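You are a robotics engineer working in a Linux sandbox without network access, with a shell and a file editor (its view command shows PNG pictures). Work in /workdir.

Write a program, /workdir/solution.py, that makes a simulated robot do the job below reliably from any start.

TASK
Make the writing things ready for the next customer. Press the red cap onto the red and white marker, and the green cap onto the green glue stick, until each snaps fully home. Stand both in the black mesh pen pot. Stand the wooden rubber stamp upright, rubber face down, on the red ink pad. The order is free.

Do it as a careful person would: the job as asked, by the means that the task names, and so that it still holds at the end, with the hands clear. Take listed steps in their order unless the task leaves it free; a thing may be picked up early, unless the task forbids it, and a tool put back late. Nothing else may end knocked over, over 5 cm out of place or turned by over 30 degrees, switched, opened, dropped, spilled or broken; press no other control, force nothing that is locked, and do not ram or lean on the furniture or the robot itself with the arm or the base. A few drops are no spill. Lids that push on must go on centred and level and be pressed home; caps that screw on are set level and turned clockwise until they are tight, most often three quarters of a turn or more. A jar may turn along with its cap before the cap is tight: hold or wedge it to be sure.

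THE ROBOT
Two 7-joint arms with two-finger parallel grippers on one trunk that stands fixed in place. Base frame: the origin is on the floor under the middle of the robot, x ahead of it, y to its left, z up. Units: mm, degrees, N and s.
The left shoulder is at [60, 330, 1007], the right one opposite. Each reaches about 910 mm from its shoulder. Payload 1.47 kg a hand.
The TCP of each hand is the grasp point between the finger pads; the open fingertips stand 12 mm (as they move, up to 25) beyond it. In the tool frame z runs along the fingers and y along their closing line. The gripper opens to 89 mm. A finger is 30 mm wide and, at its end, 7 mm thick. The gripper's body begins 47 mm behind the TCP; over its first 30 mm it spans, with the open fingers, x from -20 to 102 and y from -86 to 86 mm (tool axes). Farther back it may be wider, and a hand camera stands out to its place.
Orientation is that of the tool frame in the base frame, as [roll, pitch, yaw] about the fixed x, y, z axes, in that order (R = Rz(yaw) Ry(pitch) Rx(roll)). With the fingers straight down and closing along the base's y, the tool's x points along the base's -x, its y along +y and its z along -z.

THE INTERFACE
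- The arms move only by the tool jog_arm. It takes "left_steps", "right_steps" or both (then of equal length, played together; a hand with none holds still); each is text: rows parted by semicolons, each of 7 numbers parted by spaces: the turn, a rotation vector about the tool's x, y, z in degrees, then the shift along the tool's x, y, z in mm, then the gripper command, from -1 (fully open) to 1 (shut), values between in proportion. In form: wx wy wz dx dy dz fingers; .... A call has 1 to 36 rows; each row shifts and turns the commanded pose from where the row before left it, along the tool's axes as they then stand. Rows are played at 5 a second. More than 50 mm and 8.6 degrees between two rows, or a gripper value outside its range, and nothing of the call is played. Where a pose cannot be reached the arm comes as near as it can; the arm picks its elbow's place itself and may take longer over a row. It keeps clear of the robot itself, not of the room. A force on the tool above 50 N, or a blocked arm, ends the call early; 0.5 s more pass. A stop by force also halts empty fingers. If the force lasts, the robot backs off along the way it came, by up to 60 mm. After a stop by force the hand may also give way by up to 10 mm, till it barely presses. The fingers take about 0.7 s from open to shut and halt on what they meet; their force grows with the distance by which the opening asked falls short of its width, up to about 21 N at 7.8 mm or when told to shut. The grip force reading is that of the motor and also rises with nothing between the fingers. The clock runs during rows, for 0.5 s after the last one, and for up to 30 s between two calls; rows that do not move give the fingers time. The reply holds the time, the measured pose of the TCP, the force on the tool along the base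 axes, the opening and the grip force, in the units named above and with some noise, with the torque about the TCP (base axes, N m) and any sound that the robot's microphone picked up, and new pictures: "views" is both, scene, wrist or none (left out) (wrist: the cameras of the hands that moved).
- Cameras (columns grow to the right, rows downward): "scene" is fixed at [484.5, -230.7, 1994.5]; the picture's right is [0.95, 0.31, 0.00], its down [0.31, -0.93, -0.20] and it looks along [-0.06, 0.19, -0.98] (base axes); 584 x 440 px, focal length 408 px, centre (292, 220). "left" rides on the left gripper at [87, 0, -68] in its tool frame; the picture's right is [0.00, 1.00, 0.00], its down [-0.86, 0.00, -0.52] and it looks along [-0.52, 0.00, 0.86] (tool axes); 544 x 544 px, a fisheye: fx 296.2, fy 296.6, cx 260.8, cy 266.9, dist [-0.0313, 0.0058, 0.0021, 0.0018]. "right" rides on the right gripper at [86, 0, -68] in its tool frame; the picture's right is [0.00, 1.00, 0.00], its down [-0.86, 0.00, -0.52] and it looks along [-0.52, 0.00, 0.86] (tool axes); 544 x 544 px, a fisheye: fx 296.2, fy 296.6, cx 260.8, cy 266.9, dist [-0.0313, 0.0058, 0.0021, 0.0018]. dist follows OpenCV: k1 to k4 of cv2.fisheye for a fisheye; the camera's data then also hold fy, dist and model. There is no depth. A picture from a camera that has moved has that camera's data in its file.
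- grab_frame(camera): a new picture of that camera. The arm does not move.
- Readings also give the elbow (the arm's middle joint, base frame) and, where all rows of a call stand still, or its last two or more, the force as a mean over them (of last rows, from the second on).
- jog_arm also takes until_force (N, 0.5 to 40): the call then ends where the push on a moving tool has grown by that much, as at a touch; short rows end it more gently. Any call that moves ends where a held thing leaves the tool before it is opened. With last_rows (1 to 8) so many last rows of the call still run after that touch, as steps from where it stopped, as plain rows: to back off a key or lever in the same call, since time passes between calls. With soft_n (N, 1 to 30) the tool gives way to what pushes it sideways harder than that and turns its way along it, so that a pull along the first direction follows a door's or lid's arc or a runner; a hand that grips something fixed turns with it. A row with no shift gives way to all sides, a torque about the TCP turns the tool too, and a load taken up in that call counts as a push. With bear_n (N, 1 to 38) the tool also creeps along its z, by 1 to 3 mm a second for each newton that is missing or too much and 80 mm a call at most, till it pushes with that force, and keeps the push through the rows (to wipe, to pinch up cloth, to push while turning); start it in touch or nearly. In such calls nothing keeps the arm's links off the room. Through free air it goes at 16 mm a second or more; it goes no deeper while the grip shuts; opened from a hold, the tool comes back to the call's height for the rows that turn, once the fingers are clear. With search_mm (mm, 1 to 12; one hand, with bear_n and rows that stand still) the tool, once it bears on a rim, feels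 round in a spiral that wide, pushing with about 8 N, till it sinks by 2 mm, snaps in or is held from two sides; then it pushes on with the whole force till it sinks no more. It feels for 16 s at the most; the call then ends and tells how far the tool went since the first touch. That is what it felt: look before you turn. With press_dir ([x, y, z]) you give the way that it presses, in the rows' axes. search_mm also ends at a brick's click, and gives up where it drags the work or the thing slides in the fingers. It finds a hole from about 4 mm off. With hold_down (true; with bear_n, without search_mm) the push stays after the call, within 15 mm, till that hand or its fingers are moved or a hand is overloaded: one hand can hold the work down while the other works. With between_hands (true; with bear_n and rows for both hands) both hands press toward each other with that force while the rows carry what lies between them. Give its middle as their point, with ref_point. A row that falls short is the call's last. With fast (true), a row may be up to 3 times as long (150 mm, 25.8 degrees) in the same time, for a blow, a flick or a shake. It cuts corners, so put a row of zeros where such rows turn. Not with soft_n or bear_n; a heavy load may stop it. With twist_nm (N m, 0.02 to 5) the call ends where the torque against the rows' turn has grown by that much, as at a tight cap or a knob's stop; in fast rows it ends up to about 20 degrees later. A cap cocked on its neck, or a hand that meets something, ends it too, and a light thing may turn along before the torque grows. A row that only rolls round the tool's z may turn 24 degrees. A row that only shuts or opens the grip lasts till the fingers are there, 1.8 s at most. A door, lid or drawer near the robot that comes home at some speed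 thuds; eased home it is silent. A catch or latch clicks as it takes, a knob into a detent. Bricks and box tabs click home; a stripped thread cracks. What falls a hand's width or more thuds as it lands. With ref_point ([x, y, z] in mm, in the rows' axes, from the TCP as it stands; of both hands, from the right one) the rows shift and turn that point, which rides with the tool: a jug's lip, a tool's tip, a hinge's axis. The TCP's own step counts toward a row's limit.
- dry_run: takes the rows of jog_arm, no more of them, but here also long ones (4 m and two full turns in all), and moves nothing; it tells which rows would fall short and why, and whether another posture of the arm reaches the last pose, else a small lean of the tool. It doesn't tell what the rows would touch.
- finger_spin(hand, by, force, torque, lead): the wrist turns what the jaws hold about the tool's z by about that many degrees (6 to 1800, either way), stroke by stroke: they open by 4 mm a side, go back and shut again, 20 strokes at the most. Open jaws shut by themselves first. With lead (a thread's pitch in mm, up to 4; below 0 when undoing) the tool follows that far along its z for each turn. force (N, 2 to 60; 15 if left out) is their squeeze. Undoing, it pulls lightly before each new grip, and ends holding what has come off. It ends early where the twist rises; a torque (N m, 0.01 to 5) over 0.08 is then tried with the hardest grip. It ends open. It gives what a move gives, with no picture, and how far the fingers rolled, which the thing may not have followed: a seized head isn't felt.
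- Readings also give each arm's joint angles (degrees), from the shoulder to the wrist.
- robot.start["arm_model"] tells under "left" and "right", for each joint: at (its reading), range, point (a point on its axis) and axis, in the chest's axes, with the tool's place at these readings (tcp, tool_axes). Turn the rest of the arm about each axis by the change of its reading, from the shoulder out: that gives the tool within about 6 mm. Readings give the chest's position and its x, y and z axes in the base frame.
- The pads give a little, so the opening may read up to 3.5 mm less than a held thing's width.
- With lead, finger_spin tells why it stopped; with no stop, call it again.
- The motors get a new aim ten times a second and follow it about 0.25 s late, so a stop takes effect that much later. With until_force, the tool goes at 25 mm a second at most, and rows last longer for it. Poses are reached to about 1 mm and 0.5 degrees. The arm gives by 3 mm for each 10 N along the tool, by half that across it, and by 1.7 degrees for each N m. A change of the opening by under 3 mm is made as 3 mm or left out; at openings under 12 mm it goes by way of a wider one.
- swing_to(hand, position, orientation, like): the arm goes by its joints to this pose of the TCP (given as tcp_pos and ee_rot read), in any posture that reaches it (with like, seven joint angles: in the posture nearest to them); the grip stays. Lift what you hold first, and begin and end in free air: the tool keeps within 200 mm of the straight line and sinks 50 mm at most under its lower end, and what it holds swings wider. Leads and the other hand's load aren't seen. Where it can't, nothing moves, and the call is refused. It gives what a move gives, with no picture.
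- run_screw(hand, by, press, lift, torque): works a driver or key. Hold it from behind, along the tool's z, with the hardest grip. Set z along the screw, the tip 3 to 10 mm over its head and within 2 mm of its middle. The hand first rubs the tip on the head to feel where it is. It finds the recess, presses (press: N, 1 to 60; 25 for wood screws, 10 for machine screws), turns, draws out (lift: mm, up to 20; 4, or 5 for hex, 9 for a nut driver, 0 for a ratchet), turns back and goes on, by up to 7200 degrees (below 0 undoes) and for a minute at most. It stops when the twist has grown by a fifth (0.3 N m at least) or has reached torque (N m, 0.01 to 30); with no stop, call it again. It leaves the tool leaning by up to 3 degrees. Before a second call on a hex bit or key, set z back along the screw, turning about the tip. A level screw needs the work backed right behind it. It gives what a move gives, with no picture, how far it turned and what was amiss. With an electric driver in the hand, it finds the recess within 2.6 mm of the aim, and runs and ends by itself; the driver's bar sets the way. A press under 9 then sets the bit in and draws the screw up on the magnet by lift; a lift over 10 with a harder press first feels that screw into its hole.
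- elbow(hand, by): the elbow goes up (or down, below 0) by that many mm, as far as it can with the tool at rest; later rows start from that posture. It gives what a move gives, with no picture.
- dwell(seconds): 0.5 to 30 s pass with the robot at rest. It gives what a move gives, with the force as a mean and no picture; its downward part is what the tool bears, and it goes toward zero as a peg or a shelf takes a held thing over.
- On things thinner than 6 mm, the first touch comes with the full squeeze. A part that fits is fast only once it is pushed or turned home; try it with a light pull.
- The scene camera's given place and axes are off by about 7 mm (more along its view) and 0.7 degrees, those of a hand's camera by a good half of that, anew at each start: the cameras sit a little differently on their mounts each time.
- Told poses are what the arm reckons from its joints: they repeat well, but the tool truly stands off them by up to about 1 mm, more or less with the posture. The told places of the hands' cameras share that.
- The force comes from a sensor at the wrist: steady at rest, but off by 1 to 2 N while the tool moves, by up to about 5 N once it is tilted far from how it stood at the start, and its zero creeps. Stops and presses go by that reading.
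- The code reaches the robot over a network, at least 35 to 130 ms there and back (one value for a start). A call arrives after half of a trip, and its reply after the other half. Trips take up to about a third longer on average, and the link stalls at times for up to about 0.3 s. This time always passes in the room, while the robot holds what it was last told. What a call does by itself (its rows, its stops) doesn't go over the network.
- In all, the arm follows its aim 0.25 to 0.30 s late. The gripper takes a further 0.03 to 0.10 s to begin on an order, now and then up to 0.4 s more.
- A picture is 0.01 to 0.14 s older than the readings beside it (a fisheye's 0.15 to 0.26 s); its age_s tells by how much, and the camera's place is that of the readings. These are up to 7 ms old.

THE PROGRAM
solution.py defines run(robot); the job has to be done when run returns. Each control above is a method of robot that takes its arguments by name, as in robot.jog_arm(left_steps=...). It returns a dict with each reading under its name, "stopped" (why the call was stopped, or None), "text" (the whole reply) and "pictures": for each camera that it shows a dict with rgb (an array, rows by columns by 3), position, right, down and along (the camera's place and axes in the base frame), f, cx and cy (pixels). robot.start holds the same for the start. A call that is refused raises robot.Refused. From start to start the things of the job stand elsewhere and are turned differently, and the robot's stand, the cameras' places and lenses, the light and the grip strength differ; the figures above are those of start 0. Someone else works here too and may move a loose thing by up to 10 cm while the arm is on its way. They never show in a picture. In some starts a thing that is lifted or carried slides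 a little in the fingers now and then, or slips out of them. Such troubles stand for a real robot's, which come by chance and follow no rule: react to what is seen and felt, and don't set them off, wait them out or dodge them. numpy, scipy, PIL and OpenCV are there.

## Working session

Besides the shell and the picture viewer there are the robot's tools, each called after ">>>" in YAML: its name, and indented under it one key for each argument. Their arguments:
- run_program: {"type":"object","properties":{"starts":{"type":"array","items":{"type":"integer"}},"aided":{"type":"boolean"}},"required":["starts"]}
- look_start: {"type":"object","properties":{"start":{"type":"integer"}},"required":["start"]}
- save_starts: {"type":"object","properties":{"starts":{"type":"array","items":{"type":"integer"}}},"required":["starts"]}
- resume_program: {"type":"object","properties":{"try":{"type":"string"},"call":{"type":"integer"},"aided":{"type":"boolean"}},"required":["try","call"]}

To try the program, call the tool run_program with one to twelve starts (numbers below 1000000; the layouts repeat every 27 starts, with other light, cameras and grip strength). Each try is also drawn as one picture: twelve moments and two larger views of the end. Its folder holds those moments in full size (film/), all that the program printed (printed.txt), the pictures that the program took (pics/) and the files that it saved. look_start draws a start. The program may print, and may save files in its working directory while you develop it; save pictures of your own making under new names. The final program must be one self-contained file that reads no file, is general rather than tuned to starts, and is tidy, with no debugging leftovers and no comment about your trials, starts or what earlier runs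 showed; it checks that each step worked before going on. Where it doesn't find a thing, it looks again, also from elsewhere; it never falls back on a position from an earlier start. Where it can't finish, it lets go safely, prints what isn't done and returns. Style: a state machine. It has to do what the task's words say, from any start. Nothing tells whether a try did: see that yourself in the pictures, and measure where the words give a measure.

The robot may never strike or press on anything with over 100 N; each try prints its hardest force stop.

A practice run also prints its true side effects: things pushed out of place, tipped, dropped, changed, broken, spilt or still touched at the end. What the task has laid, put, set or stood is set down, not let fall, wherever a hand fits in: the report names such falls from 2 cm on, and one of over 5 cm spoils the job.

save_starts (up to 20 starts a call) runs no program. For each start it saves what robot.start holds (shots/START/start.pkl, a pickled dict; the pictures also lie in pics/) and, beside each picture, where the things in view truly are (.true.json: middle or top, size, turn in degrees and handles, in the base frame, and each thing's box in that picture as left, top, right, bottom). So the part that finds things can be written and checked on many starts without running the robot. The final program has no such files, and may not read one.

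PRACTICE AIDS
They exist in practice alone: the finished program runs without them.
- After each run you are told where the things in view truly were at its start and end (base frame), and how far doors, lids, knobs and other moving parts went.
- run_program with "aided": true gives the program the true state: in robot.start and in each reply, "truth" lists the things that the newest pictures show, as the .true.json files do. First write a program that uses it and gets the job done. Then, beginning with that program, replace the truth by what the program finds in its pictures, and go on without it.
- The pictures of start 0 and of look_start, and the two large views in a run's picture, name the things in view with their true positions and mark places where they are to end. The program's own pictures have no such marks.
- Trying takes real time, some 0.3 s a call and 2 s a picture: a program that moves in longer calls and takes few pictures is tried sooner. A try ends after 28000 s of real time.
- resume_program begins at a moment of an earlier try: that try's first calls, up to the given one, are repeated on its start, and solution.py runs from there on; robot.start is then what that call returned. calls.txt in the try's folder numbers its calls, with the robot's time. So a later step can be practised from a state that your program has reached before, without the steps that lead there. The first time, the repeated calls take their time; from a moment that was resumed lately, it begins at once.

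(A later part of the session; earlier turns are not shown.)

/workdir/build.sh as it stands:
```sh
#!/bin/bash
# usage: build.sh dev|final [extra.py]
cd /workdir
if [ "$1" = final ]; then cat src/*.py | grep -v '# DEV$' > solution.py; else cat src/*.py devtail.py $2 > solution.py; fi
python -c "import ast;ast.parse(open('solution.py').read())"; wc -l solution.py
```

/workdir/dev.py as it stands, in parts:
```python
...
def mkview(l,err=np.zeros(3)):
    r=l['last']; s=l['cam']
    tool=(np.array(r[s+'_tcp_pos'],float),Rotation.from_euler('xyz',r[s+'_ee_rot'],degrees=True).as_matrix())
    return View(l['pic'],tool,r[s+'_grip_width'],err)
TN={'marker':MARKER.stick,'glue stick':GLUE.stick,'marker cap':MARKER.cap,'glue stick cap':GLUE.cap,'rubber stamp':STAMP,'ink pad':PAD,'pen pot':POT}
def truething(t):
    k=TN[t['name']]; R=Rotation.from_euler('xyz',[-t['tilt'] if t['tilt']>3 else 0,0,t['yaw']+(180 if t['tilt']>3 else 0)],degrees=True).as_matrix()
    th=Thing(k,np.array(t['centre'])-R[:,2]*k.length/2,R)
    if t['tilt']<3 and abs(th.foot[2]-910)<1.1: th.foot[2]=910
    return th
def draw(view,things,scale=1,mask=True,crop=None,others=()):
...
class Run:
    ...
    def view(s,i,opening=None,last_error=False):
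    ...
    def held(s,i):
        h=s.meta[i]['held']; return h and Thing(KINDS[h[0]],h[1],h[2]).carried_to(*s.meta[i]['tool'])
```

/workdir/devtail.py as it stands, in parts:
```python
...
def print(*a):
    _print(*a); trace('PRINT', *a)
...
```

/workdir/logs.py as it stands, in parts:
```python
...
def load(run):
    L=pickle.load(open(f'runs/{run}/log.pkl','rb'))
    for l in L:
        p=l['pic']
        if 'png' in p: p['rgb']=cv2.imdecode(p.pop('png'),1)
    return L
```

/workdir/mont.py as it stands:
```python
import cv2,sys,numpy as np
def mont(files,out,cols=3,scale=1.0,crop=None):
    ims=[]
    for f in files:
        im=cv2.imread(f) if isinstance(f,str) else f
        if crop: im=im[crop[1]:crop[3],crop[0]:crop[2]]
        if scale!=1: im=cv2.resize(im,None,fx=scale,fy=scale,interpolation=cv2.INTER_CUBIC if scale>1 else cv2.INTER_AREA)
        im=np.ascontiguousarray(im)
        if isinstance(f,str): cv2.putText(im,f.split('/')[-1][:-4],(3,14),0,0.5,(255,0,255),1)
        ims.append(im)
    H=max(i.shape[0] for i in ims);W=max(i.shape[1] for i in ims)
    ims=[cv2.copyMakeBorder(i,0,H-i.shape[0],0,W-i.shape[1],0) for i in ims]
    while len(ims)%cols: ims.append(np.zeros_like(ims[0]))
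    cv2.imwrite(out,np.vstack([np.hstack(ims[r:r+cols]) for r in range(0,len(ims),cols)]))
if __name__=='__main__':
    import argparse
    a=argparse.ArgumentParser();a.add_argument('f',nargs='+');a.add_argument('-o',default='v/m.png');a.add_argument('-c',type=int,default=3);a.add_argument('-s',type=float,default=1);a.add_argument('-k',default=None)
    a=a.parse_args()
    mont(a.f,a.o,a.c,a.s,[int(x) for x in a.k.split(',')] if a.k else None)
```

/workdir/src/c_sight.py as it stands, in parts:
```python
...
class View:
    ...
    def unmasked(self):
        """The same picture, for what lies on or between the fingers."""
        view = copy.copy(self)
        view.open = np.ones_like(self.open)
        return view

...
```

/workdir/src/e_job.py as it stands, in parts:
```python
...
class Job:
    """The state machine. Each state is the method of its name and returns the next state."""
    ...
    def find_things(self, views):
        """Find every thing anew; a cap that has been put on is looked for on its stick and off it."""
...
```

```bash
cd /workdir && cat > t_find.py <<'E'
# offline: find_things on logged surveys (runs 012)
from dev import *
import time
class Fake:
    class Refused(Exception): pass
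    def __init__(s,n): s.start=pickle.load(open(f'shots/{n}/start.pkl','rb'))
    def dry_run(s,**k): return {}
cal=pickle.load(open('cal012.pkl','rb'))
import dev
for n in map(int,sys.argv[1:]):
    L=logs.load(f'012_start{n}'); views=[mkview(l,cal[n][l['cam']]) for l in L[1:7]]; T=L[6]['truth']
    truth={TN[k]:truething(x) for k,x in T.items() if k in TN}
    out=[]; dev.trace=lambda tag,sc,th: out.append(f"{th.kind} {sc:.2f}/{np.linalg.norm(th.anchor-truth[th.kind].anchor):.1f}" if th else 'none')
    j=Job(Fake(n)); t=time.time(); j.find_things(views); print(n,' | '.join(out),'%.0fs'%(time.time()-t),flush=True)
E
python -m cProfile -s cumtime t_find.py 0 | head -40
```

```text
0 pen pot 0.93/2.5 | ink pad 0.77/1.5 | stamp 0.66/1.5 | red cap 0.85/2.4 | marker 0.70/2.5 | green cap 0.86/1.5 | glue stick 0.62/1.4 52s
         17781814 function calls (17765657 primitive calls) in 52.546 seconds

   Ordered by: cumulative time

   ncalls  tottime  percall  cumtime  percall filename:lineno(function)
    407/1    0.005    0.000   52.589   52.589 {built-in method builtins.exec}
        1    0.000    0.000   52.589   52.589 t_find.py:1(<module>)
        1    0.000    0.000   51.504   51.504 e_job.py:377(find_things)
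        5    0.000    0.000   51.501   10.300 e_job.py:382(find)
        7    0.008    0.001   51.501    7.357 e_job.py:398(find)
        8    0.025    0.003   51.493    6.437 c_sight.py:199(search)
      596    0.575    0.001   48.323    0.081 c_sight.py:220(best_in_tile)
    33752    8.898    0.000   24.497    0.001 c_sight.py:87(evidence)
    35779    0.701    0.000   21.575    0.001 c_sight.py:72(outline)
    35779    2.989    0.000   17.173    0.000 b_shapes.py:61(outline)
   134099    8.982    0.000   13.038    0.000 c_sight.py:62(read)
    75932    6.265    0.000   10.472    0.000 b_shapes.py:49(entries)
  1142628    5.993    0.000    5.993    0.000 {method 'reduce' of 'numpy.ufunc' objects}
   314813    0.296    0.000    3.423    0.000 fromnumeric.py:2241(clip)
   359917    0.187    0.000    3.226    0.000 fromnumeric.py:51(_wrapfunc)
    80314    1.976    0.000    2.956    0.000 c_sight.py:54(project)
   307597    0.125    0.000    2.872    0.000 {method 'clip' of 'numpy.ndarray' objects}
   314813    2.328    0.000    2.782    0.000 _methods.py:98(_clip)
   234013    0.105    0.000    2.610    0.000 {method 'max' of 'numpy.ndarray' objects}
   234046    0.062    0.000    2.505    0.000 _methods.py:41(_amax)
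       39    0.070    0.002    2.234    0.057 c_sight.py:146(fit)
   300858    0.122    0.000    2.145    0.000 {method 'min' of 'numpy.ndarray' objects}
   300891    0.074    0.000    2.023    0.000 _methods.py:45(_amin)
    37651    0.563    0.000    1.828    0.000 numeric.py:1556(cross)
    33542    0.030    0.000    1.546    0.000 _filters.py:1874(maximum_filter)
    33542    0.276    0.000    1.516    0.000 _filters.py:1735(_min_or_max_filter)
    51882    0.801    0.000    1.206    0.000 c_sight.py:94(mean)
   113047    0.314    0.000    1.127    0.000 numeric.py:1482(moveaxis)
       57    0.003    0.000    1.098    0.019 __init__.py:1(<module>)
   152541    0.544    0.000    1.087    0.000 _linalg.py:2623(norm)
   244557    0.118    0.000    1.017    0.000 {method 'sum' of 'numpy.ndarray' objects}
   381508    0.986    0.000    0.986    0.000 {method 'astype' of 'numpy.ndarray' objects}
    80314    0.681    0.000    0.969    0.000 _polynomial_impl.py:711(polyval)
   244557    0.067    0.000    0.899    0.000 _methods.py:49(_sum)
```

```bash
cd /workdir && ./build.sh dev && (python t_find.py 2 3 4 5 7 8 9 10 11 14 15 > find1.txt 2>&1 &)
```

```text
1608 solution.py
```

>>> run_program:
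  starts: [16,17,18,19,20,21,22,23,24,25,26,27]

```text
start 16: the program ran to its end; ended at 403 s after 238 calls; force stops 0; side effects: none; picture: runs/015_start16/film.png
truly, at the start (base frame, mm): marker middle [437.0, 100.0, 919.0], turned -90.0 degrees; pen pot middle [402.0, -85.0, 959.0], turned -33.0 degrees; glue stick middle [456.0, -399.0, 954.0], turned 150.0 degrees; rubber stamp middle [665.0, -64.0, 949.0], turned 84.0 degrees; ink pad middle [548.0, -181.0, 917.0], turned 88.0 degrees; marker cap middle [420.0, 200.0, 932.0], turned -90.0 degrees; scribbled gift card middle [645.0, 130.0, 910.0], turned -102.0 degrees; glue stick cap middle [430.0, -250.0, 925.0], turned -90.0 degrees; ink pad lid middle [476.0, -179.0, 936.0], turned to 150.0 degrees (shut 0.0, open 150.0); wrapped gift middle [765.0, 80.0, 940.0], turned -98.0 degrees; gift card middle [640.0, 260.0, 910.0], turned -88.0 degrees; receipt card middle [655.0, -210.0, 910.0], turned -94.0 degrees; packing tape strip middle [775.0, 240.0, 911.0], turned -90.0 degrees; box lid middle [675.0, 410.0, 1005.0], turned -86.0 degrees; tape strip backing card middle [795.0, 240.0, 911.0], turned -90.0 degrees
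truly, at the end (base frame, mm): marker middle [386.0, -95.0, 977.0], turned 141.0 degrees; pen pot middle [403.0, -85.0, 959.0], turned -33.0 degrees; glue stick middle [411.0, -80.0, 958.0], turned -164.0 degrees; rubber stamp middle [548.0, -180.0, 963.0], turned 77.0 degrees; ink pad middle [548.0, -181.0, 917.0], turned 88.0 degrees; box lid middle [675.0, 410.0, 1005.0], turned -86.0 degrees; bell plunger middle [660.0, -410.0, 966.0], slid to -0.0 (shut 0.0, open 4.0); marker cap middle [386.0, -95.0, 1027.0], turned 140.0 degrees; gift box middle [675.0, 410.0, 958.0], turned -86.0 degrees; ink pad lid middle [476.0, -179.0, 936.0], turned to 150.0 degrees (shut 0.0, open 150.0); desk bell middle [660.0, -410.0, 933.0], turned -90.0 degrees; glue stick cap middle [411.0, -80.0, 996.0], turned -177.0 degrees; gift card middle [640.0, 260.0, 910.0], turned -88.0 degrees
truly, parts that move: ink pad lid turns from 0 (shut) to 150 (open) degrees: 150 at the start, 150 to 150 on the way, 150 at the end; bell plunger slides from 0 (shut) to 4 (open) mm: -0 at the start, -0 to -0 on the way, -0 at the end; toy car front wheels turns from 0 (shut) to 360 (open) degrees: -0 at the start, -0 to -0 on the way, -0 at the end; candy scale tare button slides from 0 (shut) to 2 (open) mm: -0 at the start, -0 to -0 on the way, -0 at the end; top right unit drawer slides from 0 (shut) to 475 (open) mm: 0 at the start, 0 to 0 on the way, 0 at the end
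The writing things are ready.

start 17: the program ran to its end; ended at 403 s after 238 calls; force stops 0; side effects: none; picture: runs/015_start17/film.png
truly, at the start (base frame, mm): marker middle [437.0, 150.0, 919.0], turned -90.0 degrees; pen pot middle [524.0, 49.0, 959.0], turned -17.0 degrees; glue stick middle [351.0, -88.0, 954.0], turned 179.0 degrees; rubber stamp middle [630.0, -264.0, 949.0], turned -92.0 degrees; ink pad middle [531.0, -138.0, 917.0], turned -86.0 degrees; marker cap middle [420.0, 250.0, 932.0], turned -90.0 degrees; glue stick cap middle [430.0, -200.0, 925.0], turned -90.0 degrees; ink pad lid middle [603.0, -133.0, 936.0], turned to 150.0 degrees (shut 0.0, open 150.0); scribbled gift card middle [645.0, 180.0, 910.0], turned -102.0 degrees
truly, at the end (base frame, mm): marker middle [511.0, 53.0, 977.0], turned -143.0 degrees; pen pot middle [528.0, 46.0, 959.0], turned -22.0 degrees; glue stick middle [537.0, 39.0, 958.0], turned -162.0 degrees; rubber stamp middle [531.0, -138.0, 963.0], turned -76.0 degrees; ink pad middle [531.0, -138.0, 917.0], turned -86.0 degrees; box lid middle [675.0, 460.0, 1005.0], turned -86.0 degrees; bell plunger middle [660.0, -360.0, 966.0], slid to -0.0 (shut 0.0, open 4.0); gift box middle [675.0, 460.0, 958.0], turned -86.0 degrees; desk bell middle [660.0, -360.0, 933.0], turned -90.0 degrees; gift card middle [640.0, 310.0, 910.0], turned -88.0 degrees
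truly, parts that move: ink pad lid turns from 0 (shut) to 150 (open) degrees: 150 at the start, 150 to 150 on the way, 150 at the end; bell plunger slides from 0 (shut) to 4 (open) mm: -0 at the start, -0 to -0 on the way, -0 at the end; candy scale tare button slides from 0 (shut) to 2 (open) mm: -0 at the start, -0 to -0 on the way, -0 at the end; toy car front wheels turns from 0 (shut) to 360 (open) degrees: -0 at the start, -0 to -0 on the way, -0 at the end; top right unit drawer slides from 0 (shut) to 475 (open) mm: 0 at the start, 0 to 0 on the way, 0 at the end
The writing things are ready.

start 18: the program ran to its end; ended at 386 s after 239 calls; force stops 0; side effects: none; picture: runs/015_start18/film.png
truly, at the start (base frame, mm): marker middle [437.0, 200.0, 919.0], turned -90.0 degrees; pen pot middle [400.0, -6.0, 959.0], turned -154.0 degrees; glue stick middle [552.0, -246.0, 954.0], turned -70.0 degrees; rubber stamp middle [883.0, -168.0, 949.0], turned -39.0 degrees; ink pad middle [765.0, -17.0, 917.0], turned -103.0 degrees; marker cap middle [420.0, 300.0, 932.0], turned -90.0 degrees; glue stick cap middle [430.0, -150.0, 925.0], turned -90.0 degrees
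truly, at the end (base frame, mm): marker middle [389.0, -25.0, 977.0], turned 37.0 degrees; pen pot middle [400.0, -5.0, 959.0], turned -153.0 degrees; glue stick middle [405.0, 4.0, 958.0], turned -21.0 degrees; rubber stamp middle [764.0, -17.0, 963.0], turned -72.0 degrees; ink pad middle [765.0, -17.0, 917.0], turned -103.0 degrees; box lid middle [675.0, 510.0, 1005.0], turned -86.0 degrees; bell plunger middle [660.0, -310.0, 966.0], slid to -0.0 (shut 0.0, open 4.0); gift box middle [675.0, 510.0, 958.0], turned -86.0 degrees; gift card middle [640.0, 360.0, 910.0], turned -88.0 degrees; desk bell middle [660.0, -310.0, 933.0], turned -90.0 degrees
truly, parts that move: bell plunger slides from 0 (shut) to 4 (open) mm: -0 at the start, -0 to -0 on the way, -0 at the end; candy scale tare button slides from 0 (shut) to 2 (open) mm: -0 at the start, -0 to -0 on the way, -0 at the end; top right unit drawer slides from 0 (shut) to 475 (open) mm: 0 at the start, 0 to 0 on the way, 0 at the end; ink pad lid turns from 0 (shut) to 150 (open) degrees: 150 at the start, 150 to 150 on the way, 150 at the end; spray bottle trigger turns from 0 (shut) to 20 (open) degrees: -0 at the start, -0 to -0 on the way, -0 at the end
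The writing things are ready.

start 19: the program ran to its end; ended at 458 s after 269 calls; force stops 0; side effects: none; picture: runs/015_start19/film.png
truly, at the start (base frame, mm): marker middle [487.0, 150.0, 919.0], turned -90.0 degrees; pen pot middle [579.0, 34.0, 959.0], turned 68.0 degrees; glue stick middle [419.0, -107.0, 954.0], turned -1.0 degrees; rubber stamp middle [806.0, -286.0, 949.0], turned 179.0 degrees; ink pad middle [782.0, -24.0, 917.0], turned -92.0 degrees; marker cap middle [470.0, 250.0, 932.0], turned -90.0 degrees; glue stick cap middle [480.0, -200.0, 925.0], turned -90.0 degrees
truly, at the end (base frame, mm): marker middle [566.0, 42.0, 977.0], turned -171.0 degrees; pen pot middle [582.0, 32.0, 959.0], turned 69.0 degrees; glue stick middle [591.0, 26.0, 958.0], turned 22.0 degrees; rubber stamp middle [780.0, -25.0, 963.0], turned -101.0 degrees; ink pad middle [782.0, -24.0, 917.0], turned -92.0 degrees; box lid middle [725.0, 460.0, 1005.0], turned -86.0 degrees; bell plunger middle [710.0, -360.0, 966.0], slid to -0.0 (shut 0.0, open 4.0); gift box middle [725.0, 460.0, 958.0], turned -86.0 degrees
truly, parts that move: bell plunger slides from 0 (shut) to 4 (open) mm: -0 at the start, -0 to -0 on the way, -0 at the end; candy scale tare button slides from 0 (shut) to 2 (open) mm: -0 at the start, -0 to -0 on the way, -0 at the end; toy car front wheels turns from 0 (shut) to 360 (open) degrees: -0 at the start, -0 to -0 on the way, -0 at the end; ink pad lid turns from 0 (shut) to 150 (open) degrees: 150 at the start, 150 to 150 on the way, 150 at the end; top right unit drawer slides from 0 (shut) to 475 (open) mm: 0 at the start, 0 to 0 on the way, 0 at the end; spray bottle trigger turns from 0 (shut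) to 20 (open) degrees: -0 at the start, -0 to -0 on the way, -0 at the end
The writing things are ready.

start 20: the program ran to its end; ended at 582 s after 352 calls; force stops 0; side effects: none; picture: runs/015_start20/film.png
truly, at the start (base frame, mm): marker middle [437.0, 150.0, 919.0], turned -90.0 degrees; pen pot middle [406.0, 62.0, 959.0], turned -146.0 degrees; glue stick middle [519.0, 58.0, 954.0], turned 35.0 degrees; rubber stamp middle [789.0, -244.0, 949.0], turned -42.0 degrees; ink pad middle [672.0, -70.0, 917.0], turned 7.0 degrees; marker cap middle [420.0, 250.0, 932.0], turned -90.0 degrees; glue stick cap middle [430.0, -200.0, 925.0], turned -90.0 degrees; scribbled gift card middle [645.0, 180.0, 910.0], turned -102.0 degrees; gift card middle [640.0, 310.0, 910.0], turned -88.0 degrees; receipt card middle [655.0, -160.0, 910.0], turned -94.0 degrees; ink pad lid middle [663.0, 2.0, 936.0], turned to 150.0 degrees (shut 0.0, open 150.0)
truly, at the end (base frame, mm): marker middle [392.0, 51.0, 977.0], turned 36.0 degrees; pen pot middle [407.0, 61.0, 959.0], turned -147.0 degrees; glue stick middle [417.0, 66.0, 958.0], turned 28.0 degrees; rubber stamp middle [669.0, -71.0, 963.0], turned 1.0 degrees; ink pad middle [672.0, -70.0, 917.0], turned 7.0 degrees; box lid middle [675.0, 460.0, 1005.0], turned -86.0 degrees; bell plunger middle [660.0, -360.0, 966.0], slid to -0.0 (shut 0.0, open 4.0); gift box middle [675.0, 460.0, 958.0], turned -86.0 degrees; desk bell middle [660.0, -360.0, 933.0], turned -90.0 degrees; gift card middle [640.0, 310.0, 910.0], turned -88.0 degrees; marker cap middle [392.0, 51.0, 1027.0], turned -148.0 degrees; glue stick cap middle [417.0, 66.0, 996.0], turned -166.0 degrees
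truly, parts that move: ink pad lid turns from 0 (shut) to 150 (open) degrees: 150 at the start, 150 to 150 on the way, 150 at the end; bell plunger slides from 0 (shut) to 4 (open) mm: -0 at the start, -0 to -0 on the way, -0 at the end; candy scale tare button slides from 0 (shut) to 2 (open) mm: -0 at the start, -0 to -0 on the way, -0 at the end; toy car front wheels turns from 0 (shut) to 360 (open) degrees: -0 at the start, -0 to -0 on the way, -0 at the end; spray bottle trigger turns from 0 (shut) to 20 (open) degrees: -0 at the start, -0 to -0 on the way, -0 at the end; toy car rear wheels turns from 0 (shut) to 360 (open) degrees: -0 at the start, -0 to -0 on the way, -0 at the end
Starting over from a fresh look: the right arm fell short.
Starting over from a fresh look: the marker is not where it was.
The writing things are ready.

start 21: the program ran to its end; ended at 472 s after 267 calls; force stops 0; side effects: none; picture: runs/015_start21/film.png
truly, at the start (base frame, mm): marker middle [437.0, 150.0, 919.0], turned -90.0 degrees; pen pot middle [388.0, -47.0, 959.0], turned -49.0 degrees; glue stick middle [495.0, -287.0, 954.0], turned 30.0 degrees; rubber stamp middle [678.0, -32.0, 949.0], turned 156.0 degrees; ink pad middle [616.0, 66.0, 917.0], turned 97.0 degrees; glue stick cap middle [430.0, -200.0, 925.0], turned -90.0 degrees; marker cap middle [420.0, 250.0, 932.0], turned -90.0 degrees; ink pad lid middle [544.0, 57.0, 936.0], turned to 150.0 degrees (shut 0.0, open 150.0); scribbled gift card middle [645.0, 180.0, 910.0], turned -102.0 degrees; receipt card middle [655.0, -160.0, 910.0], turned -94.0 degrees; bell plunger middle [660.0, -360.0, 966.0], slid to -0.0 (shut 0.0, open 4.0); gift card middle [640.0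, 310.0, 910.0], turned -88.0 degrees
truly, at the end (base frame, mm): marker middle [378.0, -63.0, 977.0], turned -163.0 degrees; pen pot middle [388.0, -46.0, 959.0], turned -48.0 degrees; glue stick middle [393.0, -38.0, 958.0], turned 81.0 degrees; rubber stamp middle [616.0, 64.0, 963.0], turned 102.0 degrees; ink pad middle [616.0, 66.0, 917.0], turned 97.0 degrees; box lid middle [675.0, 460.0, 1005.0], turned -86.0 degrees; bell plunger middle [660.0, -360.0, 966.0], slid to -0.0 (shut 0.0, open 4.0); gift box middle [675.0, 460.0, 958.0], turned -86.0 degrees; desk bell middle [660.0, -360.0, 933.0], turned -90.0 degrees; marker cap middle [378.0, -63.0, 1027.0], turned 158.0 degrees; gift card middle [640.0, 310.0, 910.0], turned -88.0 degrees
truly, parts that move: ink pad lid turns from 0 (shut) to 150 (open) degrees: 150 at the start, 150 to 150 on the way, 150 at the end; bell plunger slides from 0 (shut) to 4 (open) mm: -0 at the start, -0 to -0 on the way, -0 at the end; candy scale tare button slides from 0 (shut) to 2 (open) mm: -0 at the start, -0 to -0 on the way, -0 at the end; toy car front wheels turns from 0 (shut) to 360 (open) degrees: -0 at the start, -0 to -0 on the way, -0 at the end; spray bottle trigger turns from 0 (shut) to 20 (open) degrees: -0 at the start, -0 to -0 on the way, -0 at the end; toy car rear wheels turns from 0 (shut) to 360 (open) degrees: -0 at the start, -0 to -0 on the way, -0 at the end
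The writing things are ready.

start 22: the program ran to its end; ended at 745 s after 443 calls; force stops 0; side effects: none; picture: runs/015_start22/film.png
truly, at the start (base frame, mm): marker middle [487.0, 150.0, 919.0], turned -90.0 degrees; pen pot middle [579.0, 69.0, 959.0], turned 67.0 degrees; glue stick middle [578.0, -301.0, 954.0], turned -121.0 degrees; rubber stamp middle [614.0, -214.0, 949.0], turned -54.0 degrees; ink pad middle [689.0, -54.0, 917.0], turned 9.0 degrees; glue stick cap middle [480.0, -200.0, 925.0], turned -90.0 degrees; marker cap middle [470.0, 250.0, 932.0], turned -90.0 degrees
truly, at the end (base frame, mm): marker middle [562.0, 71.0, 977.0], turned 78.0 degrees; pen pot middle [584.0, 72.0, 959.0], turned 66.0 degrees; glue stick middle [594.0, 79.0, 958.0], turned -88.0 degrees; rubber stamp middle [689.0, -52.0, 963.0], turned 2.0 degrees; ink pad middle [689.0, -54.0, 917.0], turned 9.0 degrees; box lid middle [725.0, 460.0, 1005.0], turned -86.0 degrees; bell plunger middle [710.0, -360.0, 966.0], slid to -0.0 (shut 0.0, open 4.0); gift box middle [725.0, 460.0, 958.0], turned -86.0 degrees; desk bell middle [710.0, -360.0, 933.0], turned -90.0 degrees
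truly, parts that move: bell plunger slides from 0 (shut) to 4 (open) mm: -0 at the start, -0 to -0 on the way, -0 at the end; ink pad lid turns from 0 (shut) to 150 (open) degrees: 150 at the start, 150 to 150 on the way, 150 at the end; candy scale tare button slides from 0 (shut) to 2 (open) mm: -0 at the start, -0 to -0 on the way, -0 at the end; top right unit drawer slides from 0 (shut) to 475 (open) mm: 0 at the start, 0 to 0 on the way, 0 at the end; toy car front wheels turns from 0 (shut) to 360 (open) degrees: -0 at the start, -0 to -0 on the way, -0 at the end
Starting over from a fresh look: the marker is not where it was.
Starting over from a fresh look: the fingers did not close on the marker.
Starting over from a fresh look: the fingers did not close on the marker.
Starting over from a fresh look: the marker is not where it was.
The writing things are ready.

start 23: the program ran to its end; ended at 395 s after 242 calls; force stops 0; side effects: none; picture: runs/015_start23/film.png
truly, at the start (base frame, mm): marker middle [437.0, 150.0, 919.0], turned -90.0 degrees; pen pot middle [466.0, 48.0, 959.0], turned -99.0 degrees; glue stick middle [535.0, -271.0, 954.0], turned -180.0 degrees; rubber stamp middle [793.0, -259.0, 949.0], turned -110.0 degrees; ink pad middle [773.0, -133.0, 917.0], turned 73.0 degrees; marker cap middle [420.0, 250.0, 932.0], turned -90.0 degrees; glue stick cap middle [430.0, -200.0, 925.0], turned -90.0 degrees
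truly, at the end (base frame, mm): marker middle [488.0, 58.0, 978.0], turned -53.0 degrees; pen pot middle [466.0, 47.0, 959.0], turned -98.0 degrees; glue stick middle [460.0, 43.0, 958.0], turned -159.0 degrees; rubber stamp middle [773.0, -133.0, 963.0], turned -100.0 degrees; ink pad middle [773.0, -133.0, 917.0], turned 73.0 degrees; box lid middle [675.0, 460.0, 1005.0], turned -86.0 degrees; bell plunger middle [660.0, -360.0, 966.0], slid to -0.0 (shut 0.0, open 4.0); gift box middle [675.0, 460.0, 958.0], turned -86.0 degrees; desk bell middle [660.0, -360.0, 933.0], turned -90.0 degrees; gift card middle [640.0, 310.0, 910.0], turned -88.0 degrees; marker cap middle [488.0, 58.0, 1027.0], turned -138.0 degrees
truly, parts that move: ink pad lid turns from 0 (shut) to 150 (open) degrees: 150 at the start, 150 to 150 on the way, 150 at the end; bell plunger slides from 0 (shut) to 4 (open) mm: -0 at the start, -0 to -0 on the way, -0 at the end; candy scale tare button slides from 0 (shut) to 2 (open) mm: -0 at the start, -0 to -0 on the way, -0 at the end; toy car front wheels turns from 0 (shut) to 360 (open) degrees: -0 at the start, -0 to -0 on the way, -0 at the end; spray bottle trigger turns from 0 (shut) to 20 (open) degrees: -0 at the start, -0 to -0 on the way, -0 at the end
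The writing things are ready.

start 24: the program ran to its end; ended at 444 s after 268 calls; force stops 0; side effects: none; picture: runs/015_start24/film.png
truly, at the start (base frame, mm): marker middle [387.0, 100.0, 919.0], turned -90.0 degrees; pen pot middle [347.0, 22.0, 959.0], turned 121.0 degrees; glue stick middle [305.0, -79.0, 954.0], turned 89.0 degrees; rubber stamp middle [884.0, -211.0, 949.0], turned -5.0 degrees; ink pad middle [505.0, -157.0, 917.0], turned -131.0 degrees; marker cap middle [370.0, 200.0, 932.0], turned -90.0 degrees; glue stick cap middle [380.0, -250.0, 925.0], turned -90.0 degrees; scribbled gift card middle [595.0, 130.0, 910.0], turned -102.0 degrees; gift card middle [590.0, 260.0, 910.0], turned -88.0 degrees; box lid middle [625.0, 410.0, 1005.0], turned -86.0 degrees
truly, at the end (base frame, mm): marker middle [329.0, 30.0, 977.0], turned -112.0 degrees; pen pot middle [345.0, 20.0, 959.0], turned 123.0 degrees; glue stick middle [354.0, 21.0, 958.0], turned 119.0 degrees; rubber stamp middle [504.0, -158.0, 963.0], turned 38.0 degrees; ink pad middle [505.0, -157.0, 917.0], turned -131.0 degrees; box lid middle [625.0, 410.0, 1005.0], turned -86.0 degrees; bell plunger middle [610.0, -410.0, 966.0], slid to -0.0 (shut 0.0, open 4.0); gift box middle [625.0, 410.0, 958.0], turned -86.0 degrees; desk bell middle [610.0, -410.0, 933.0], turned -90.0 degrees; ink pad lid middle [560.0, -204.0, 936.0], turned to 150.0 degrees (shut 0.0, open 150.0); gift card middle [590.0, 260.0, 910.0], turned -88.0 degrees
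truly, parts that move: bell plunger slides from 0 (shut) to 4 (open) mm: -0 at the start, -0 to -0 on the way, -0 at the end; ink pad lid turns from 0 (shut) to 150 (open) degrees: 150 at the start, 150 to 150 on the way, 150 at the end; toy car front wheels turns from 0 (shut) to 360 (open) degrees: -0 at the start, -0 to -0 on the way, -0 at the end; candy scale tare button slides from 0 (shut) to 2 (open) mm: -0 at the start, -0 to -0 on the way, -0 at the end; spray bottle trigger turns from 0 (shut) to 20 (open) degrees: -0 at the start, -0 to -0 on the way, -0 at the end
The writing things are ready.

start 25: the program ran to its end; ended at 554 s after 338 calls; force stops 0; side effects: none; picture: runs/015_start25/film.png
truly, at the start (base frame, mm): marker middle [387.0, 150.0, 919.0], turned -90.0 degrees; pen pot middle [354.0, -97.0, 959.0], turned -18.0 degrees; glue stick middle [394.0, -241.0, 954.0], turned 5.0 degrees; rubber stamp middle [621.0, 19.0, 949.0], turned -176.0 degrees; ink pad middle [523.0, -49.0, 917.0], turned -179.0 degrees; marker cap middle [370.0, 250.0, 932.0], turned -90.0 degrees; ink pad lid middle [524.0, -121.0, 936.0], turned to 150.0 degrees (shut 0.0, open 150.0); scribbled gift card middle [595.0, 180.0, 910.0], turned -102.0 degrees; glue stick cap middle [380.0, -200.0, 925.0], turned -90.0 degrees; gift card middle [590.0, 310.0, 910.0], turned -88.0 degrees; wrapped gift middle [715.0, 130.0, 940.0], turned -98.0 degrees; receipt card middle [605.0, -160.0, 910.0], turned -94.0 degrees
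truly, at the end (base frame, mm): marker middle [340.0, -109.0, 977.0], turned 138.0 degrees; pen pot middle [357.0, -98.0, 959.0], turned -20.0 degrees; glue stick middle [367.0, -94.0, 958.0], turned 26.0 degrees; rubber stamp middle [525.0, -49.0, 963.0], turned 174.0 degrees; ink pad middle [523.0, -49.0, 917.0], turned -179.0 degrees; box lid middle [625.0, 460.0, 1005.0], turned -86.0 degrees; bell plunger middle [610.0, -360.0, 966.0], slid to -0.0 (shut 0.0, open 4.0); gift box middle [625.0, 460.0, 958.0], turned -86.0 degrees; desk bell middle [610.0, -360.0, 933.0], turned -90.0 degrees; marker cap middle [340.0, -109.0, 1027.0], turned 151.0 degrees; gift card middle [590.0, 310.0, 910.0], turned -88.0 degrees; glue stick cap middle [367.0, -94.0, 996.0], turned -79.0 degrees
truly, parts that move: ink pad lid turns from 0 (shut) to 150 (open) degrees: 150 at the start, 150 to 150 on the way, 150 at the end; bell plunger slides from 0 (shut) to 4 (open) mm: -0 at the start, -0 to -0 on the way, -0 at the end; candy scale tare button slides from 0 (shut) to 2 (open) mm: -0 at the start, -0 to -0 on the way, -0 at the end; toy car front wheels turns from 0 (shut) to 360 (open) degrees: -0 at the start, -0 to -0 on the way, -0 at the end; top right unit drawer slides from 0 (shut) to 475 (open) mm: 0 at the start, 0 to 0 on the way, 0 at the end; spray bottle trigger turns from 0 (shut) to 20 (open) degrees: -0 at the start, -0 to -0 on the way, -0 at the end; toy car rear wheels turns from 0 (shut) to 360 (open) degrees: -0 at the start, -0 to -0 on the way, -0 at the end
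Starting over from a fresh look: the capped marker did not come to rest as expected.
Starting over from a fresh look: the capped marker is not where it was.
The writing things are ready.

start 26: the program ran to its end; ended at 400 s after 234 calls; force stops 0; side effects: none; picture: runs/015_start26/film.png
truly, at the start (base frame, mm): marker middle [487.0, 150.0, 919.0], turned -90.0 degrees; pen pot middle [584.0, -202.0, 959.0], turned -137.0 degrees; glue stick middle [550.0, -47.0, 954.0], turned 57.0 degrees; rubber stamp middle [842.0, -254.0, 949.0], turned -66.0 degrees; ink pad middle [648.0, 74.0, 917.0], turned 175.0 degrees; glue stick cap middle [480.0, -200.0, 925.0], turned -90.0 degrees; marker cap middle [470.0, 250.0, 932.0], turned -90.0 degrees
truly, at the end (base frame, mm): marker middle [565.0, -210.0, 977.0], turned 173.0 degrees; pen pot middle [584.0, -201.0, 959.0], turned -137.0 degrees; glue stick middle [592.0, -195.0, 958.0], turned 57.0 degrees; rubber stamp middle [644.0, 74.0, 963.0], turned -12.0 degrees; ink pad middle [648.0, 74.0, 917.0], turned 175.0 degrees; marker cap middle [565.0, -210.0, 1027.0], turned 154.0 degrees; glue stick cap middle [592.0, -195.0, 996.0], turned 70.0 degrees; box lid middle [725.0, 460.0, 1005.0], turned -86.0 degrees; bell plunger middle [710.0, -360.0, 966.0], slid to -0.0 (shut 0.0, open 4.0); gift box middle [725.0, 460.0, 958.0], turned -86.0 degrees
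truly, parts that move: bell plunger slides from 0 (shut) to 4 (open) mm: -0 at the start, -0 to -0 on the way, -0 at the end; ink pad lid turns from 0 (shut) to 150 (open) degrees: 150 at the start, 150 to 150 on the way, 150 at the end; candy scale tare button slides from 0 (shut) to 2 (open) mm: -0 at the start, -0 to -0 on the way, -0 at the end; top right unit drawer slides from 0 (shut) to 475 (open) mm: 0 at the start, 0 to 0 on the way, 0 at the end
The writing things are ready.

start 27: the program ran to its end; ended at 583 s after 349 calls; force stops 0; side effects: none; picture: runs/015_start27/film.png
truly, at the start (base frame, mm): marker middle [437.0, 100.0, 919.0], turned -90.0 degrees; pen pot middle [534.0, -28.0, 959.0], turned 27.0 degrees; glue stick middle [392.0, -68.0, 954.0], turned -23.0 degrees; rubber stamp middle [779.0, -328.0, 949.0], turned 176.0 degrees; ink pad middle [572.0, -282.0, 917.0], turned 165.0 degrees; glue stick cap middle [430.0, -250.0, 925.0], turned -90.0 degrees; marker cap middle [420.0, 200.0, 932.0], turned -90.0 degrees; ink pad lid middle [553.0, -352.0, 936.0], turned to 150.0 degrees (shut 0.0, open 150.0)
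truly, at the end (base frame, mm): marker middle [556.0, -18.0, 977.0], turned 171.0 degrees; pen pot middle [534.0, -28.0, 959.0], turned 27.0 degrees; glue stick middle [528.0, -32.0, 958.0], turned -28.0 degrees; rubber stamp middle [573.0, -278.0, 963.0], turned 165.0 degrees; ink pad middle [572.0, -282.0, 917.0], turned 165.0 degrees; ink pad lid middle [553.0, -352.0, 936.0], turned to 150.0 degrees (shut 0.0, open 150.0); box lid middle [675.0, 410.0, 1005.0], turned -86.0 degrees; bell plunger middle [660.0, -410.0, 966.0], slid to -0.0 (shut 0.0, open 4.0); gift box middle [675.0, 410.0, 958.0], turned -86.0 degrees; desk bell middle [660.0, -410.0, 933.0], turned -90.0 degrees; gift card middle [640.0, 260.0, 910.0], turned -88.0 degrees
truly, parts that move: ink pad lid turns from 0 (shut) to 150 (open) degrees: 150 at the start, 150 to 150 on the way, 150 at the end; bell plunger slides from 0 (shut) to 4 (open) mm: -0 at the start, -0 to -0 on the way, -0 at the end; toy car front wheels turns from 0 (shut) to 360 (open) degrees: -0 at the start, -0 to -0 on the way, -0 at the end; candy scale tare button slides from 0 (shut) to 2 (open) mm: -0 at the start, -0 to -0 on the way, -0 at the end; toy car rear wheels turns from 0 (shut) to 360 (open) degrees: -0 at the start, -0 to -0 on the way, -0 at the end
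Starting over from a fresh look: the right arm stopped: stopped in row 7 (right hand): the held thing left the tool; the commanded pose is now the measured one.
Starting over from a fresh look: the left arm stopped: stopped in row 12 (left hand): the held thing left the tool; the commanded pose is now the measured one.
The writing things are ready.
```

```bash
cd /workdir; cat find1.txt; grep -B14 -A10 PRINT.*Start runs/015_start20/out.txt | grep -v '   pic' | cut -c1-170
```

```text
2 pen pot 0.90/0.3 | ink pad 0.75/1.7 | stamp 0.67/4.7 | red cap 0.92/1.4 | marker 0.75/1.0 | green cap 0.90/0.1 | glue stick 0.70/1.6 27s
3 pen pot 0.82/1.8 | ink pad 0.79/1.2 | stamp 0.66/1.2 | red cap 0.84/2.7 | marker 0.63/3.3 | green cap 0.74/0.3 | glue stick 0.73/0.8 49s
4 pen pot 0.85/1.7 | ink pad 0.71/1.1 | stamp 0.77/1.7 | red cap 0.95/1.4 | marker 0.73/0.8 | green cap 0.76/1.5 | glue stick 0.72/0.1 173s
5 pen pot 0.91/3.1 | ink pad 0.74/4.0 | stamp 0.78/4.4 | red cap 0.82/1.0 | marker 0.74/2.8 | green cap 0.80/3.9 | glue stick 0.79/2.8 254s
7 pen pot 0.96/0.9 | ink pad 0.68/0.4 | stamp 0.77/1.3 | red cap 0.86/1.2 | marker 0.74/0.9 | green cap 0.85/0.9 | glue stick 0.86/0.5 28s
8 pen pot 0.90/1.2 | ink pad 0.74/1.7 | stamp 0.60/1.6 | red cap 0.78/2.1 | marker 0.63/2.6 | green cap 0.74/1.6 | glue stick 0.73/2.7 48s
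9 pen pot 0.86/0.9 | ink pad 0.72/2.2 | stamp 0.57/2.5 | red cap 0.82/1.2 | marker 0.66/1.1 | green cap 0.84/0.6 | glue stick 0.70/0.5 27s
10 pen pot 0.83/1.7 | ink pad 0.77/2.9 | stamp 0.63/3.1 | red cap 0.91/2.1 | marker 0.57/576.3 | green cap 0.80/1.6 | glue stick 0.79/1.5 48s
11 pen pot 0.85/1.9 | ink pad 0.74/1.9 | stamp 0.74/1.5 | red cap 0.90/1.6 | marker 0.70/1.2 | green cap 0.77/2.3 | glue stick 0.76/2.0 54s
14 pen pot 0.94/1.3 | ink pad 0.77/0.3 | stamp 0.67/1.6 | red cap 0.84/1.5 | marker 0.66/1.3 | green cap 0.73/0.9 | glue stick 0.73/2.2 51s
15 pen pot 0.92/1.1 | ink pad 0.75/0.8 | stamp 0.68/1.4 | red cap 0.85/1.2 | marker 0.69/0.5 | green cap 0.93/1.1 | glue stick 0.78/0.8 58s
   refit marker 0.91 [-2.4  1.7  0. ]
   load marker 0.92 1.01 0.73 17.90
CARRY t=286 left ([440.6 150.1 989.5] az=-180 tilt=20)
   load marker 0.90 0.93 1.08 17.90
SET_DOWN t=296 left ([508.8 163.9 972.5] az=-51 tilt=20)
   touch True -0.30 [-0.1  0.2  0.3]
   refit marker 0.95 [-1.4  0.9  0. ]
CHOOSE t=303 left ([508.8 163.9 990.5] az=-51 tilt=20)
   plan cost=10 right marker->None upend=True take=([515.5 155.  936.7] az=129 tilt=60) put=([517.3 143.1 981.3] az=-73 tilt=-30)
TAKE t=309 right ([ 400. -430. 1250.] az=-15 tilt=31)
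PRINT Starting over from a fresh look: the right arm fell short.
RECOVER t=319 right ([514.9 157.  993.8] az=130 tilt=60)
SURVEY t=323 right ([ 512.9  154.8 1100. ] az=130 tilt=60)
   found 0.88 <pen pot mid=[409.2  59.7 959. ] lean=0 dir=0>
   found 0.71 <ink pad mid=[674.5 -71.1 917. ] lean=0 dir=7>
--
   plan cost=13 right marker->None upend=True take=([515.1 156.1 939.4] az=130 tilt=45) put=([492.  188.  978.6] az=169 tilt=-45)
TAKE t=359 right ([ 400. -430. 1250.] az=-15 tilt=31)
   refit marker 0.93 [-1.  -0.4  0. ]
   load marker 0.90 1.08 6.91 17.50
CARRY t=384 right ([514.1 155.7 989.4] az=129 tilt=45)
   load marker 0.87 0.82 1.18 17.50
SET_DOWN t=392 right ([ 491.9  188.  1007.8] az=169 tilt=-52)
   touch True 0.61 [0.7 1.1 0.9]
   refit marker 0.17 [-12.2  -6.9   0. ]
PRINT Starting over from a fresh look: the marker is not where it was.
RECOVER t=403 right ([ 451.6  139.7 1100. ] az=169 tilt=0)
SURVEY t=406 right ([ 451.6  139.7 1100. ] az=169 tilt=0)
   found 0.92 <pen pot mid=[409.2  60.  959. ] lean=0 dir=7>
   found 0.66 <ink pad mid=[674.7 -70.6 917. ] lean=0 dir=7>
```

```bash
cd /workdir && sed -n '/plan.*marker/,$p' runs/015_start22/out.txt | awk '/SURVEY/{s=1} /CHOOSE/{s=0} !(s && /pic|pot|pad|stamp|glue/)' | cut -c1-170 | head -120
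```

```text
   plan cost=11 left marker->None upend=True take=([480.3 148.5 939.4] az=0 tilt=45) put=([455.2 117.6 978.6] az=-116 tilt=-45)
TAKE t=227 left ([ 400.  430. 1250.] az=15 tilt=31)
   pic 22 left
   pic 23 left
   refit marker 0.89 [0.4 1.1 0. ]
   pic 24 left
   load marker 0.54 1.91 0.56 18.00
CARRY t=246 left ([480.7 149.6 989.4] az=-0 tilt=45)
   pic 25 left
   load marker 0.68 1.01 22.32 18.00
   pic 26 left
   load marker 0.81 1.16 1.17 18.00
SET_DOWN t=260 left ([ 454.5  116.2 1001.7] az=-116 tilt=-67)
   touch True 6.64 [0.4 0.6 0.6]
   pic 27 left
   refit marker 0.11 [ -8.9 -18.6   0. ]
PRINT Starting over from a fresh look: the marker is not where it was.
RECOVER t=271 left ([ 454.5  116.2 1100. ] az=-116 tilt=0)
SURVEY t=274 left ([ 454.5  116.2 1100. ] az=-116 tilt=0)
   found 0.87 <red cap mid=[469.3 249.  932.5] lean=0 dir=0>
   found 0.67 <marker mid=[434.3  75.3 919. ] lean=90 dir=60>
CHOOSE t=312 left ([ 400.  430. 1250.] az=15 tilt=31)
   plan cost=23 left marker->None upend=True take=([436.8  79.7 939.4] az=-120 tilt=45) put=([450.9 -23.6 978.6] az=-130 tilt=-45)
TAKE t=312 left ([ 400.  430. 1250.] az=15 tilt=31)
   pic 34 left
   pic 35 left
   refit marker 0.59 [1.4 0.  0. ]
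PRINT Starting over from a fresh look: the fingers did not close on the marker.
RECOVER t=345 left ([438.1  79.8 939.4] az=-118 tilt=45)
SURVEY t=350 left ([ 438.1   79.8 1100. ] az=-118 tilt=45)
   found 0.80 <red cap mid=[468.4 248.5 932.5] lean=0 dir=-4>
   found 0.61 <marker mid=[435.5  74.1 919. ] lean=90 dir=62>
CHOOSE t=387 left ([ 400.  430. 1250.] az=15 tilt=31)
   plan cost=17 left marker->None upend=True take=([437.8  78.6 939.4] az=-118 tilt=45) put=([450.9 -23.6 978.6] az=-130 tilt=-45)
TAKE t=387 left ([ 400.  430. 1250.] az=15 tilt=31)
   pic 42 left
   pic 43 left
   refit marker 0.51 [1.  1.3 0. ]
PRINT Starting over from a fresh look: the fingers did not close on the marker.
RECOVER t=408 left ([438.8  79.9 939.4] az=-117 tilt=45)
SURVEY t=414 left ([ 438.8   79.9 1100. ] az=-117 tilt=45)
   found 0.87 <red cap mid=[469.4 248.6 932.5] lean=0 dir=-4>
   found 0.70 <marker mid=[447.4 112.2 919. ] lean=90 dir=-112>
CHOOSE t=451 left ([ 400.  430. 1250.] az=15 tilt=31)
   plan cost=12 right marker->None upend=True take=([445.5 107.5 939.4] az=68 tilt=45) put=([444.  139.9 978.6] az=169 tilt=-45)
TAKE t=451 right ([ 400. -430. 1250.] az=-15 tilt=31)
   pic 50 right
   pic 51 right
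   refit marker 0.92 [0.1 1.1 0. ]
   pic 52 right
   load marker 0.44 3.61 0.94 18.00
CARRY t=483 right ([445.6 108.6 989.4] az=68 tilt=45)
   pic 53 right
   load marker 0.79 0.41 13.60 18.00
SET_DOWN t=494 right ([ 446.2  139.4 1007.7] az=169 tilt=-58)
   touch True -1.19 [-0.3  0.2  1. ]
   pic 54 right
   refit marker 0.00 [0. 0. 0.]
PRINT Starting over from a fresh look: the marker is not where it was.
RECOVER t=506 right ([ 446.2  139.4 1100. ] az=169 tilt=0)
SURVEY t=508 right ([ 446.2  139.4 1100. ] az=169 tilt=0)
   found 0.84 <red cap mid=[469.5 248.8 932.5] lean=0 dir=9>
   found 0.81 <marker mid=[430.6 144.5 919. ] lean=90 dir=169>
CHOOSE t=548 right ([ 400. -430. 1250.] az=-15 tilt=31)
   plan cost=15 right marker->None upend=True take=([425.6 145.4 939.4] az=-11 tilt=45) put=([444.  139.9 978.6] az=169 tilt=-45)
TAKE t=548 right ([ 400. -430. 1250.] az=-15 tilt=31)
   pic 61 right
   pic 62 right
   refit marker 0.93 [0.3 0.6 0. ]
   pic 63 right
   load marker 0.69 2.54 0.64 18.00
CARRY t=582 right ([425.9 145.9 989.4] az=-10 tilt=45)
   pic 64 right
   load marker 0.63 0.99 1.65 18.00
SET_DOWN t=592 right ([ 442.8  140.1 1010.3] az=169 tilt=-45)
   touch True 0.39 [-0.2  0.7  0.8]
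   pic 65 right
   refit marker 0.97 [-2.5  0.   0. ]
CHOOSE t=603 right ([ 442.8  140.1 1100. ] az=169 tilt=0)
   plan cost=4 left red cap->marker upend=False take=([469.5 248.8 952. ] az=-11 tilt=0) put=([ 461.5  136.  1053.5] az=-26 tilt=0)
TAKE t=612 left ([ 400.  430. 1250.] az=15 tilt=31)
   pic 66 left
   pic 67 left
   refit red cap 0.98 [-0.6  0.8  0. ]
   pic 68 left
   load red cap 0.94 1.04 1.11 17.30
CARRY t=630 left ([ 468.9  249.6 1002. ] az=-11 tilt=0)
   pic 69 left
   load red cap 0.89 0.98 1.33 17.30
   refit marker 0.99 [0.5 0.5 0. ]
SET_DOWN t=637 left ([ 461.5  136.7 1101.2] az=-26 tilt=0)
   touch False 0.00 [ 0.1  0.3 -0.4]
SEAT t=642 left ([ 461.5  136.7 1053.7] az=-26 tilt=0)
   seat 18.00
   seat 18.00
PRESS t=653 left ([ 461.9  136.5 1014. ] az=64 tilt=0)
   cap top 1.50 [0.3 0.3 0.2]
   pressed snap -0.30 [-0.8 -0.3 23.6]
CHOOSE t=668 left ([ 461.9  136.5 1091.5] az=64 tilt=0)
   plan cost=9 left capped marker->pen pot upend=False take=([ 461.9  136.5 1039. ] az=-26 tilt=0) put=([ 561.9   70.4 1043. ] az=3 tilt=0)
TAKE t=668 left ([ 461.9  136.5 1091.5] az=64 tilt=0)
   pic 70 left
   pic 71 left
   refit capped marker 0.96 [0.4 0.5 0. ]
   pic 72 left
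   load capped marker 0.88 0.74 1.35 17.60
CARRY t=689 left ([ 462.4  137.  1090. ] az=-26 tilt=0)
   pic 73 left
   load capped marker 0.99 3.12 3.67 17.60
   refit pen pot 0.92 [0.7 0.1 0. ]
SET_DOWN t=696 left ([ 561.7   70.5 1159.4] az=3 tilt=-0)
   touch True -0.10 [-0.3  0.6  0.7]
   pic 74 left
   refit capped marker 0.90 [-1.9 -0.2  0. ]
CHOOSE t=709 left ([ 561.7   70.5 1100. ] az=3 tilt=0)
SURVEY t=709 left ([ 561.7   70.5 1100. ] az=3 tilt=0)
   found 0.87 <capped marker mid=[559.7  68.9 981.5] lean=0 dir=-3>
CHOOSE t=745 left ([ 400.  430. 1250.] az=15 tilt=31)
REPORT t=745 left ([ 400.  430. 1250.] az=15 tilt=31)
PRINT The writing things are ready.
```

```bash
cd /workdir && cat > t.py <<'E'
from dev import *
r=Run('015_start22')
ims=[]
for i in (24,25,26,52,53,63,64):
    v=r.view(i).unmasked(); h=r.held(i)
    ims.append(draw(v,[h],1.5,False,((261,290),145)))
r=Run('015_start20')
for i,m in enumerate(r.meta):
    if m['held'] and m['held'][0]=='marker':
        v=r.view(i).unmasked(); print(i); ims.append(draw(v,[r.held(i)],1.5,False,((261,290),145)))
mont(ims[:7]+ims[9:11],'v/m.png',3,1)
E
python t.py
```

```text
28
29
40
41
```

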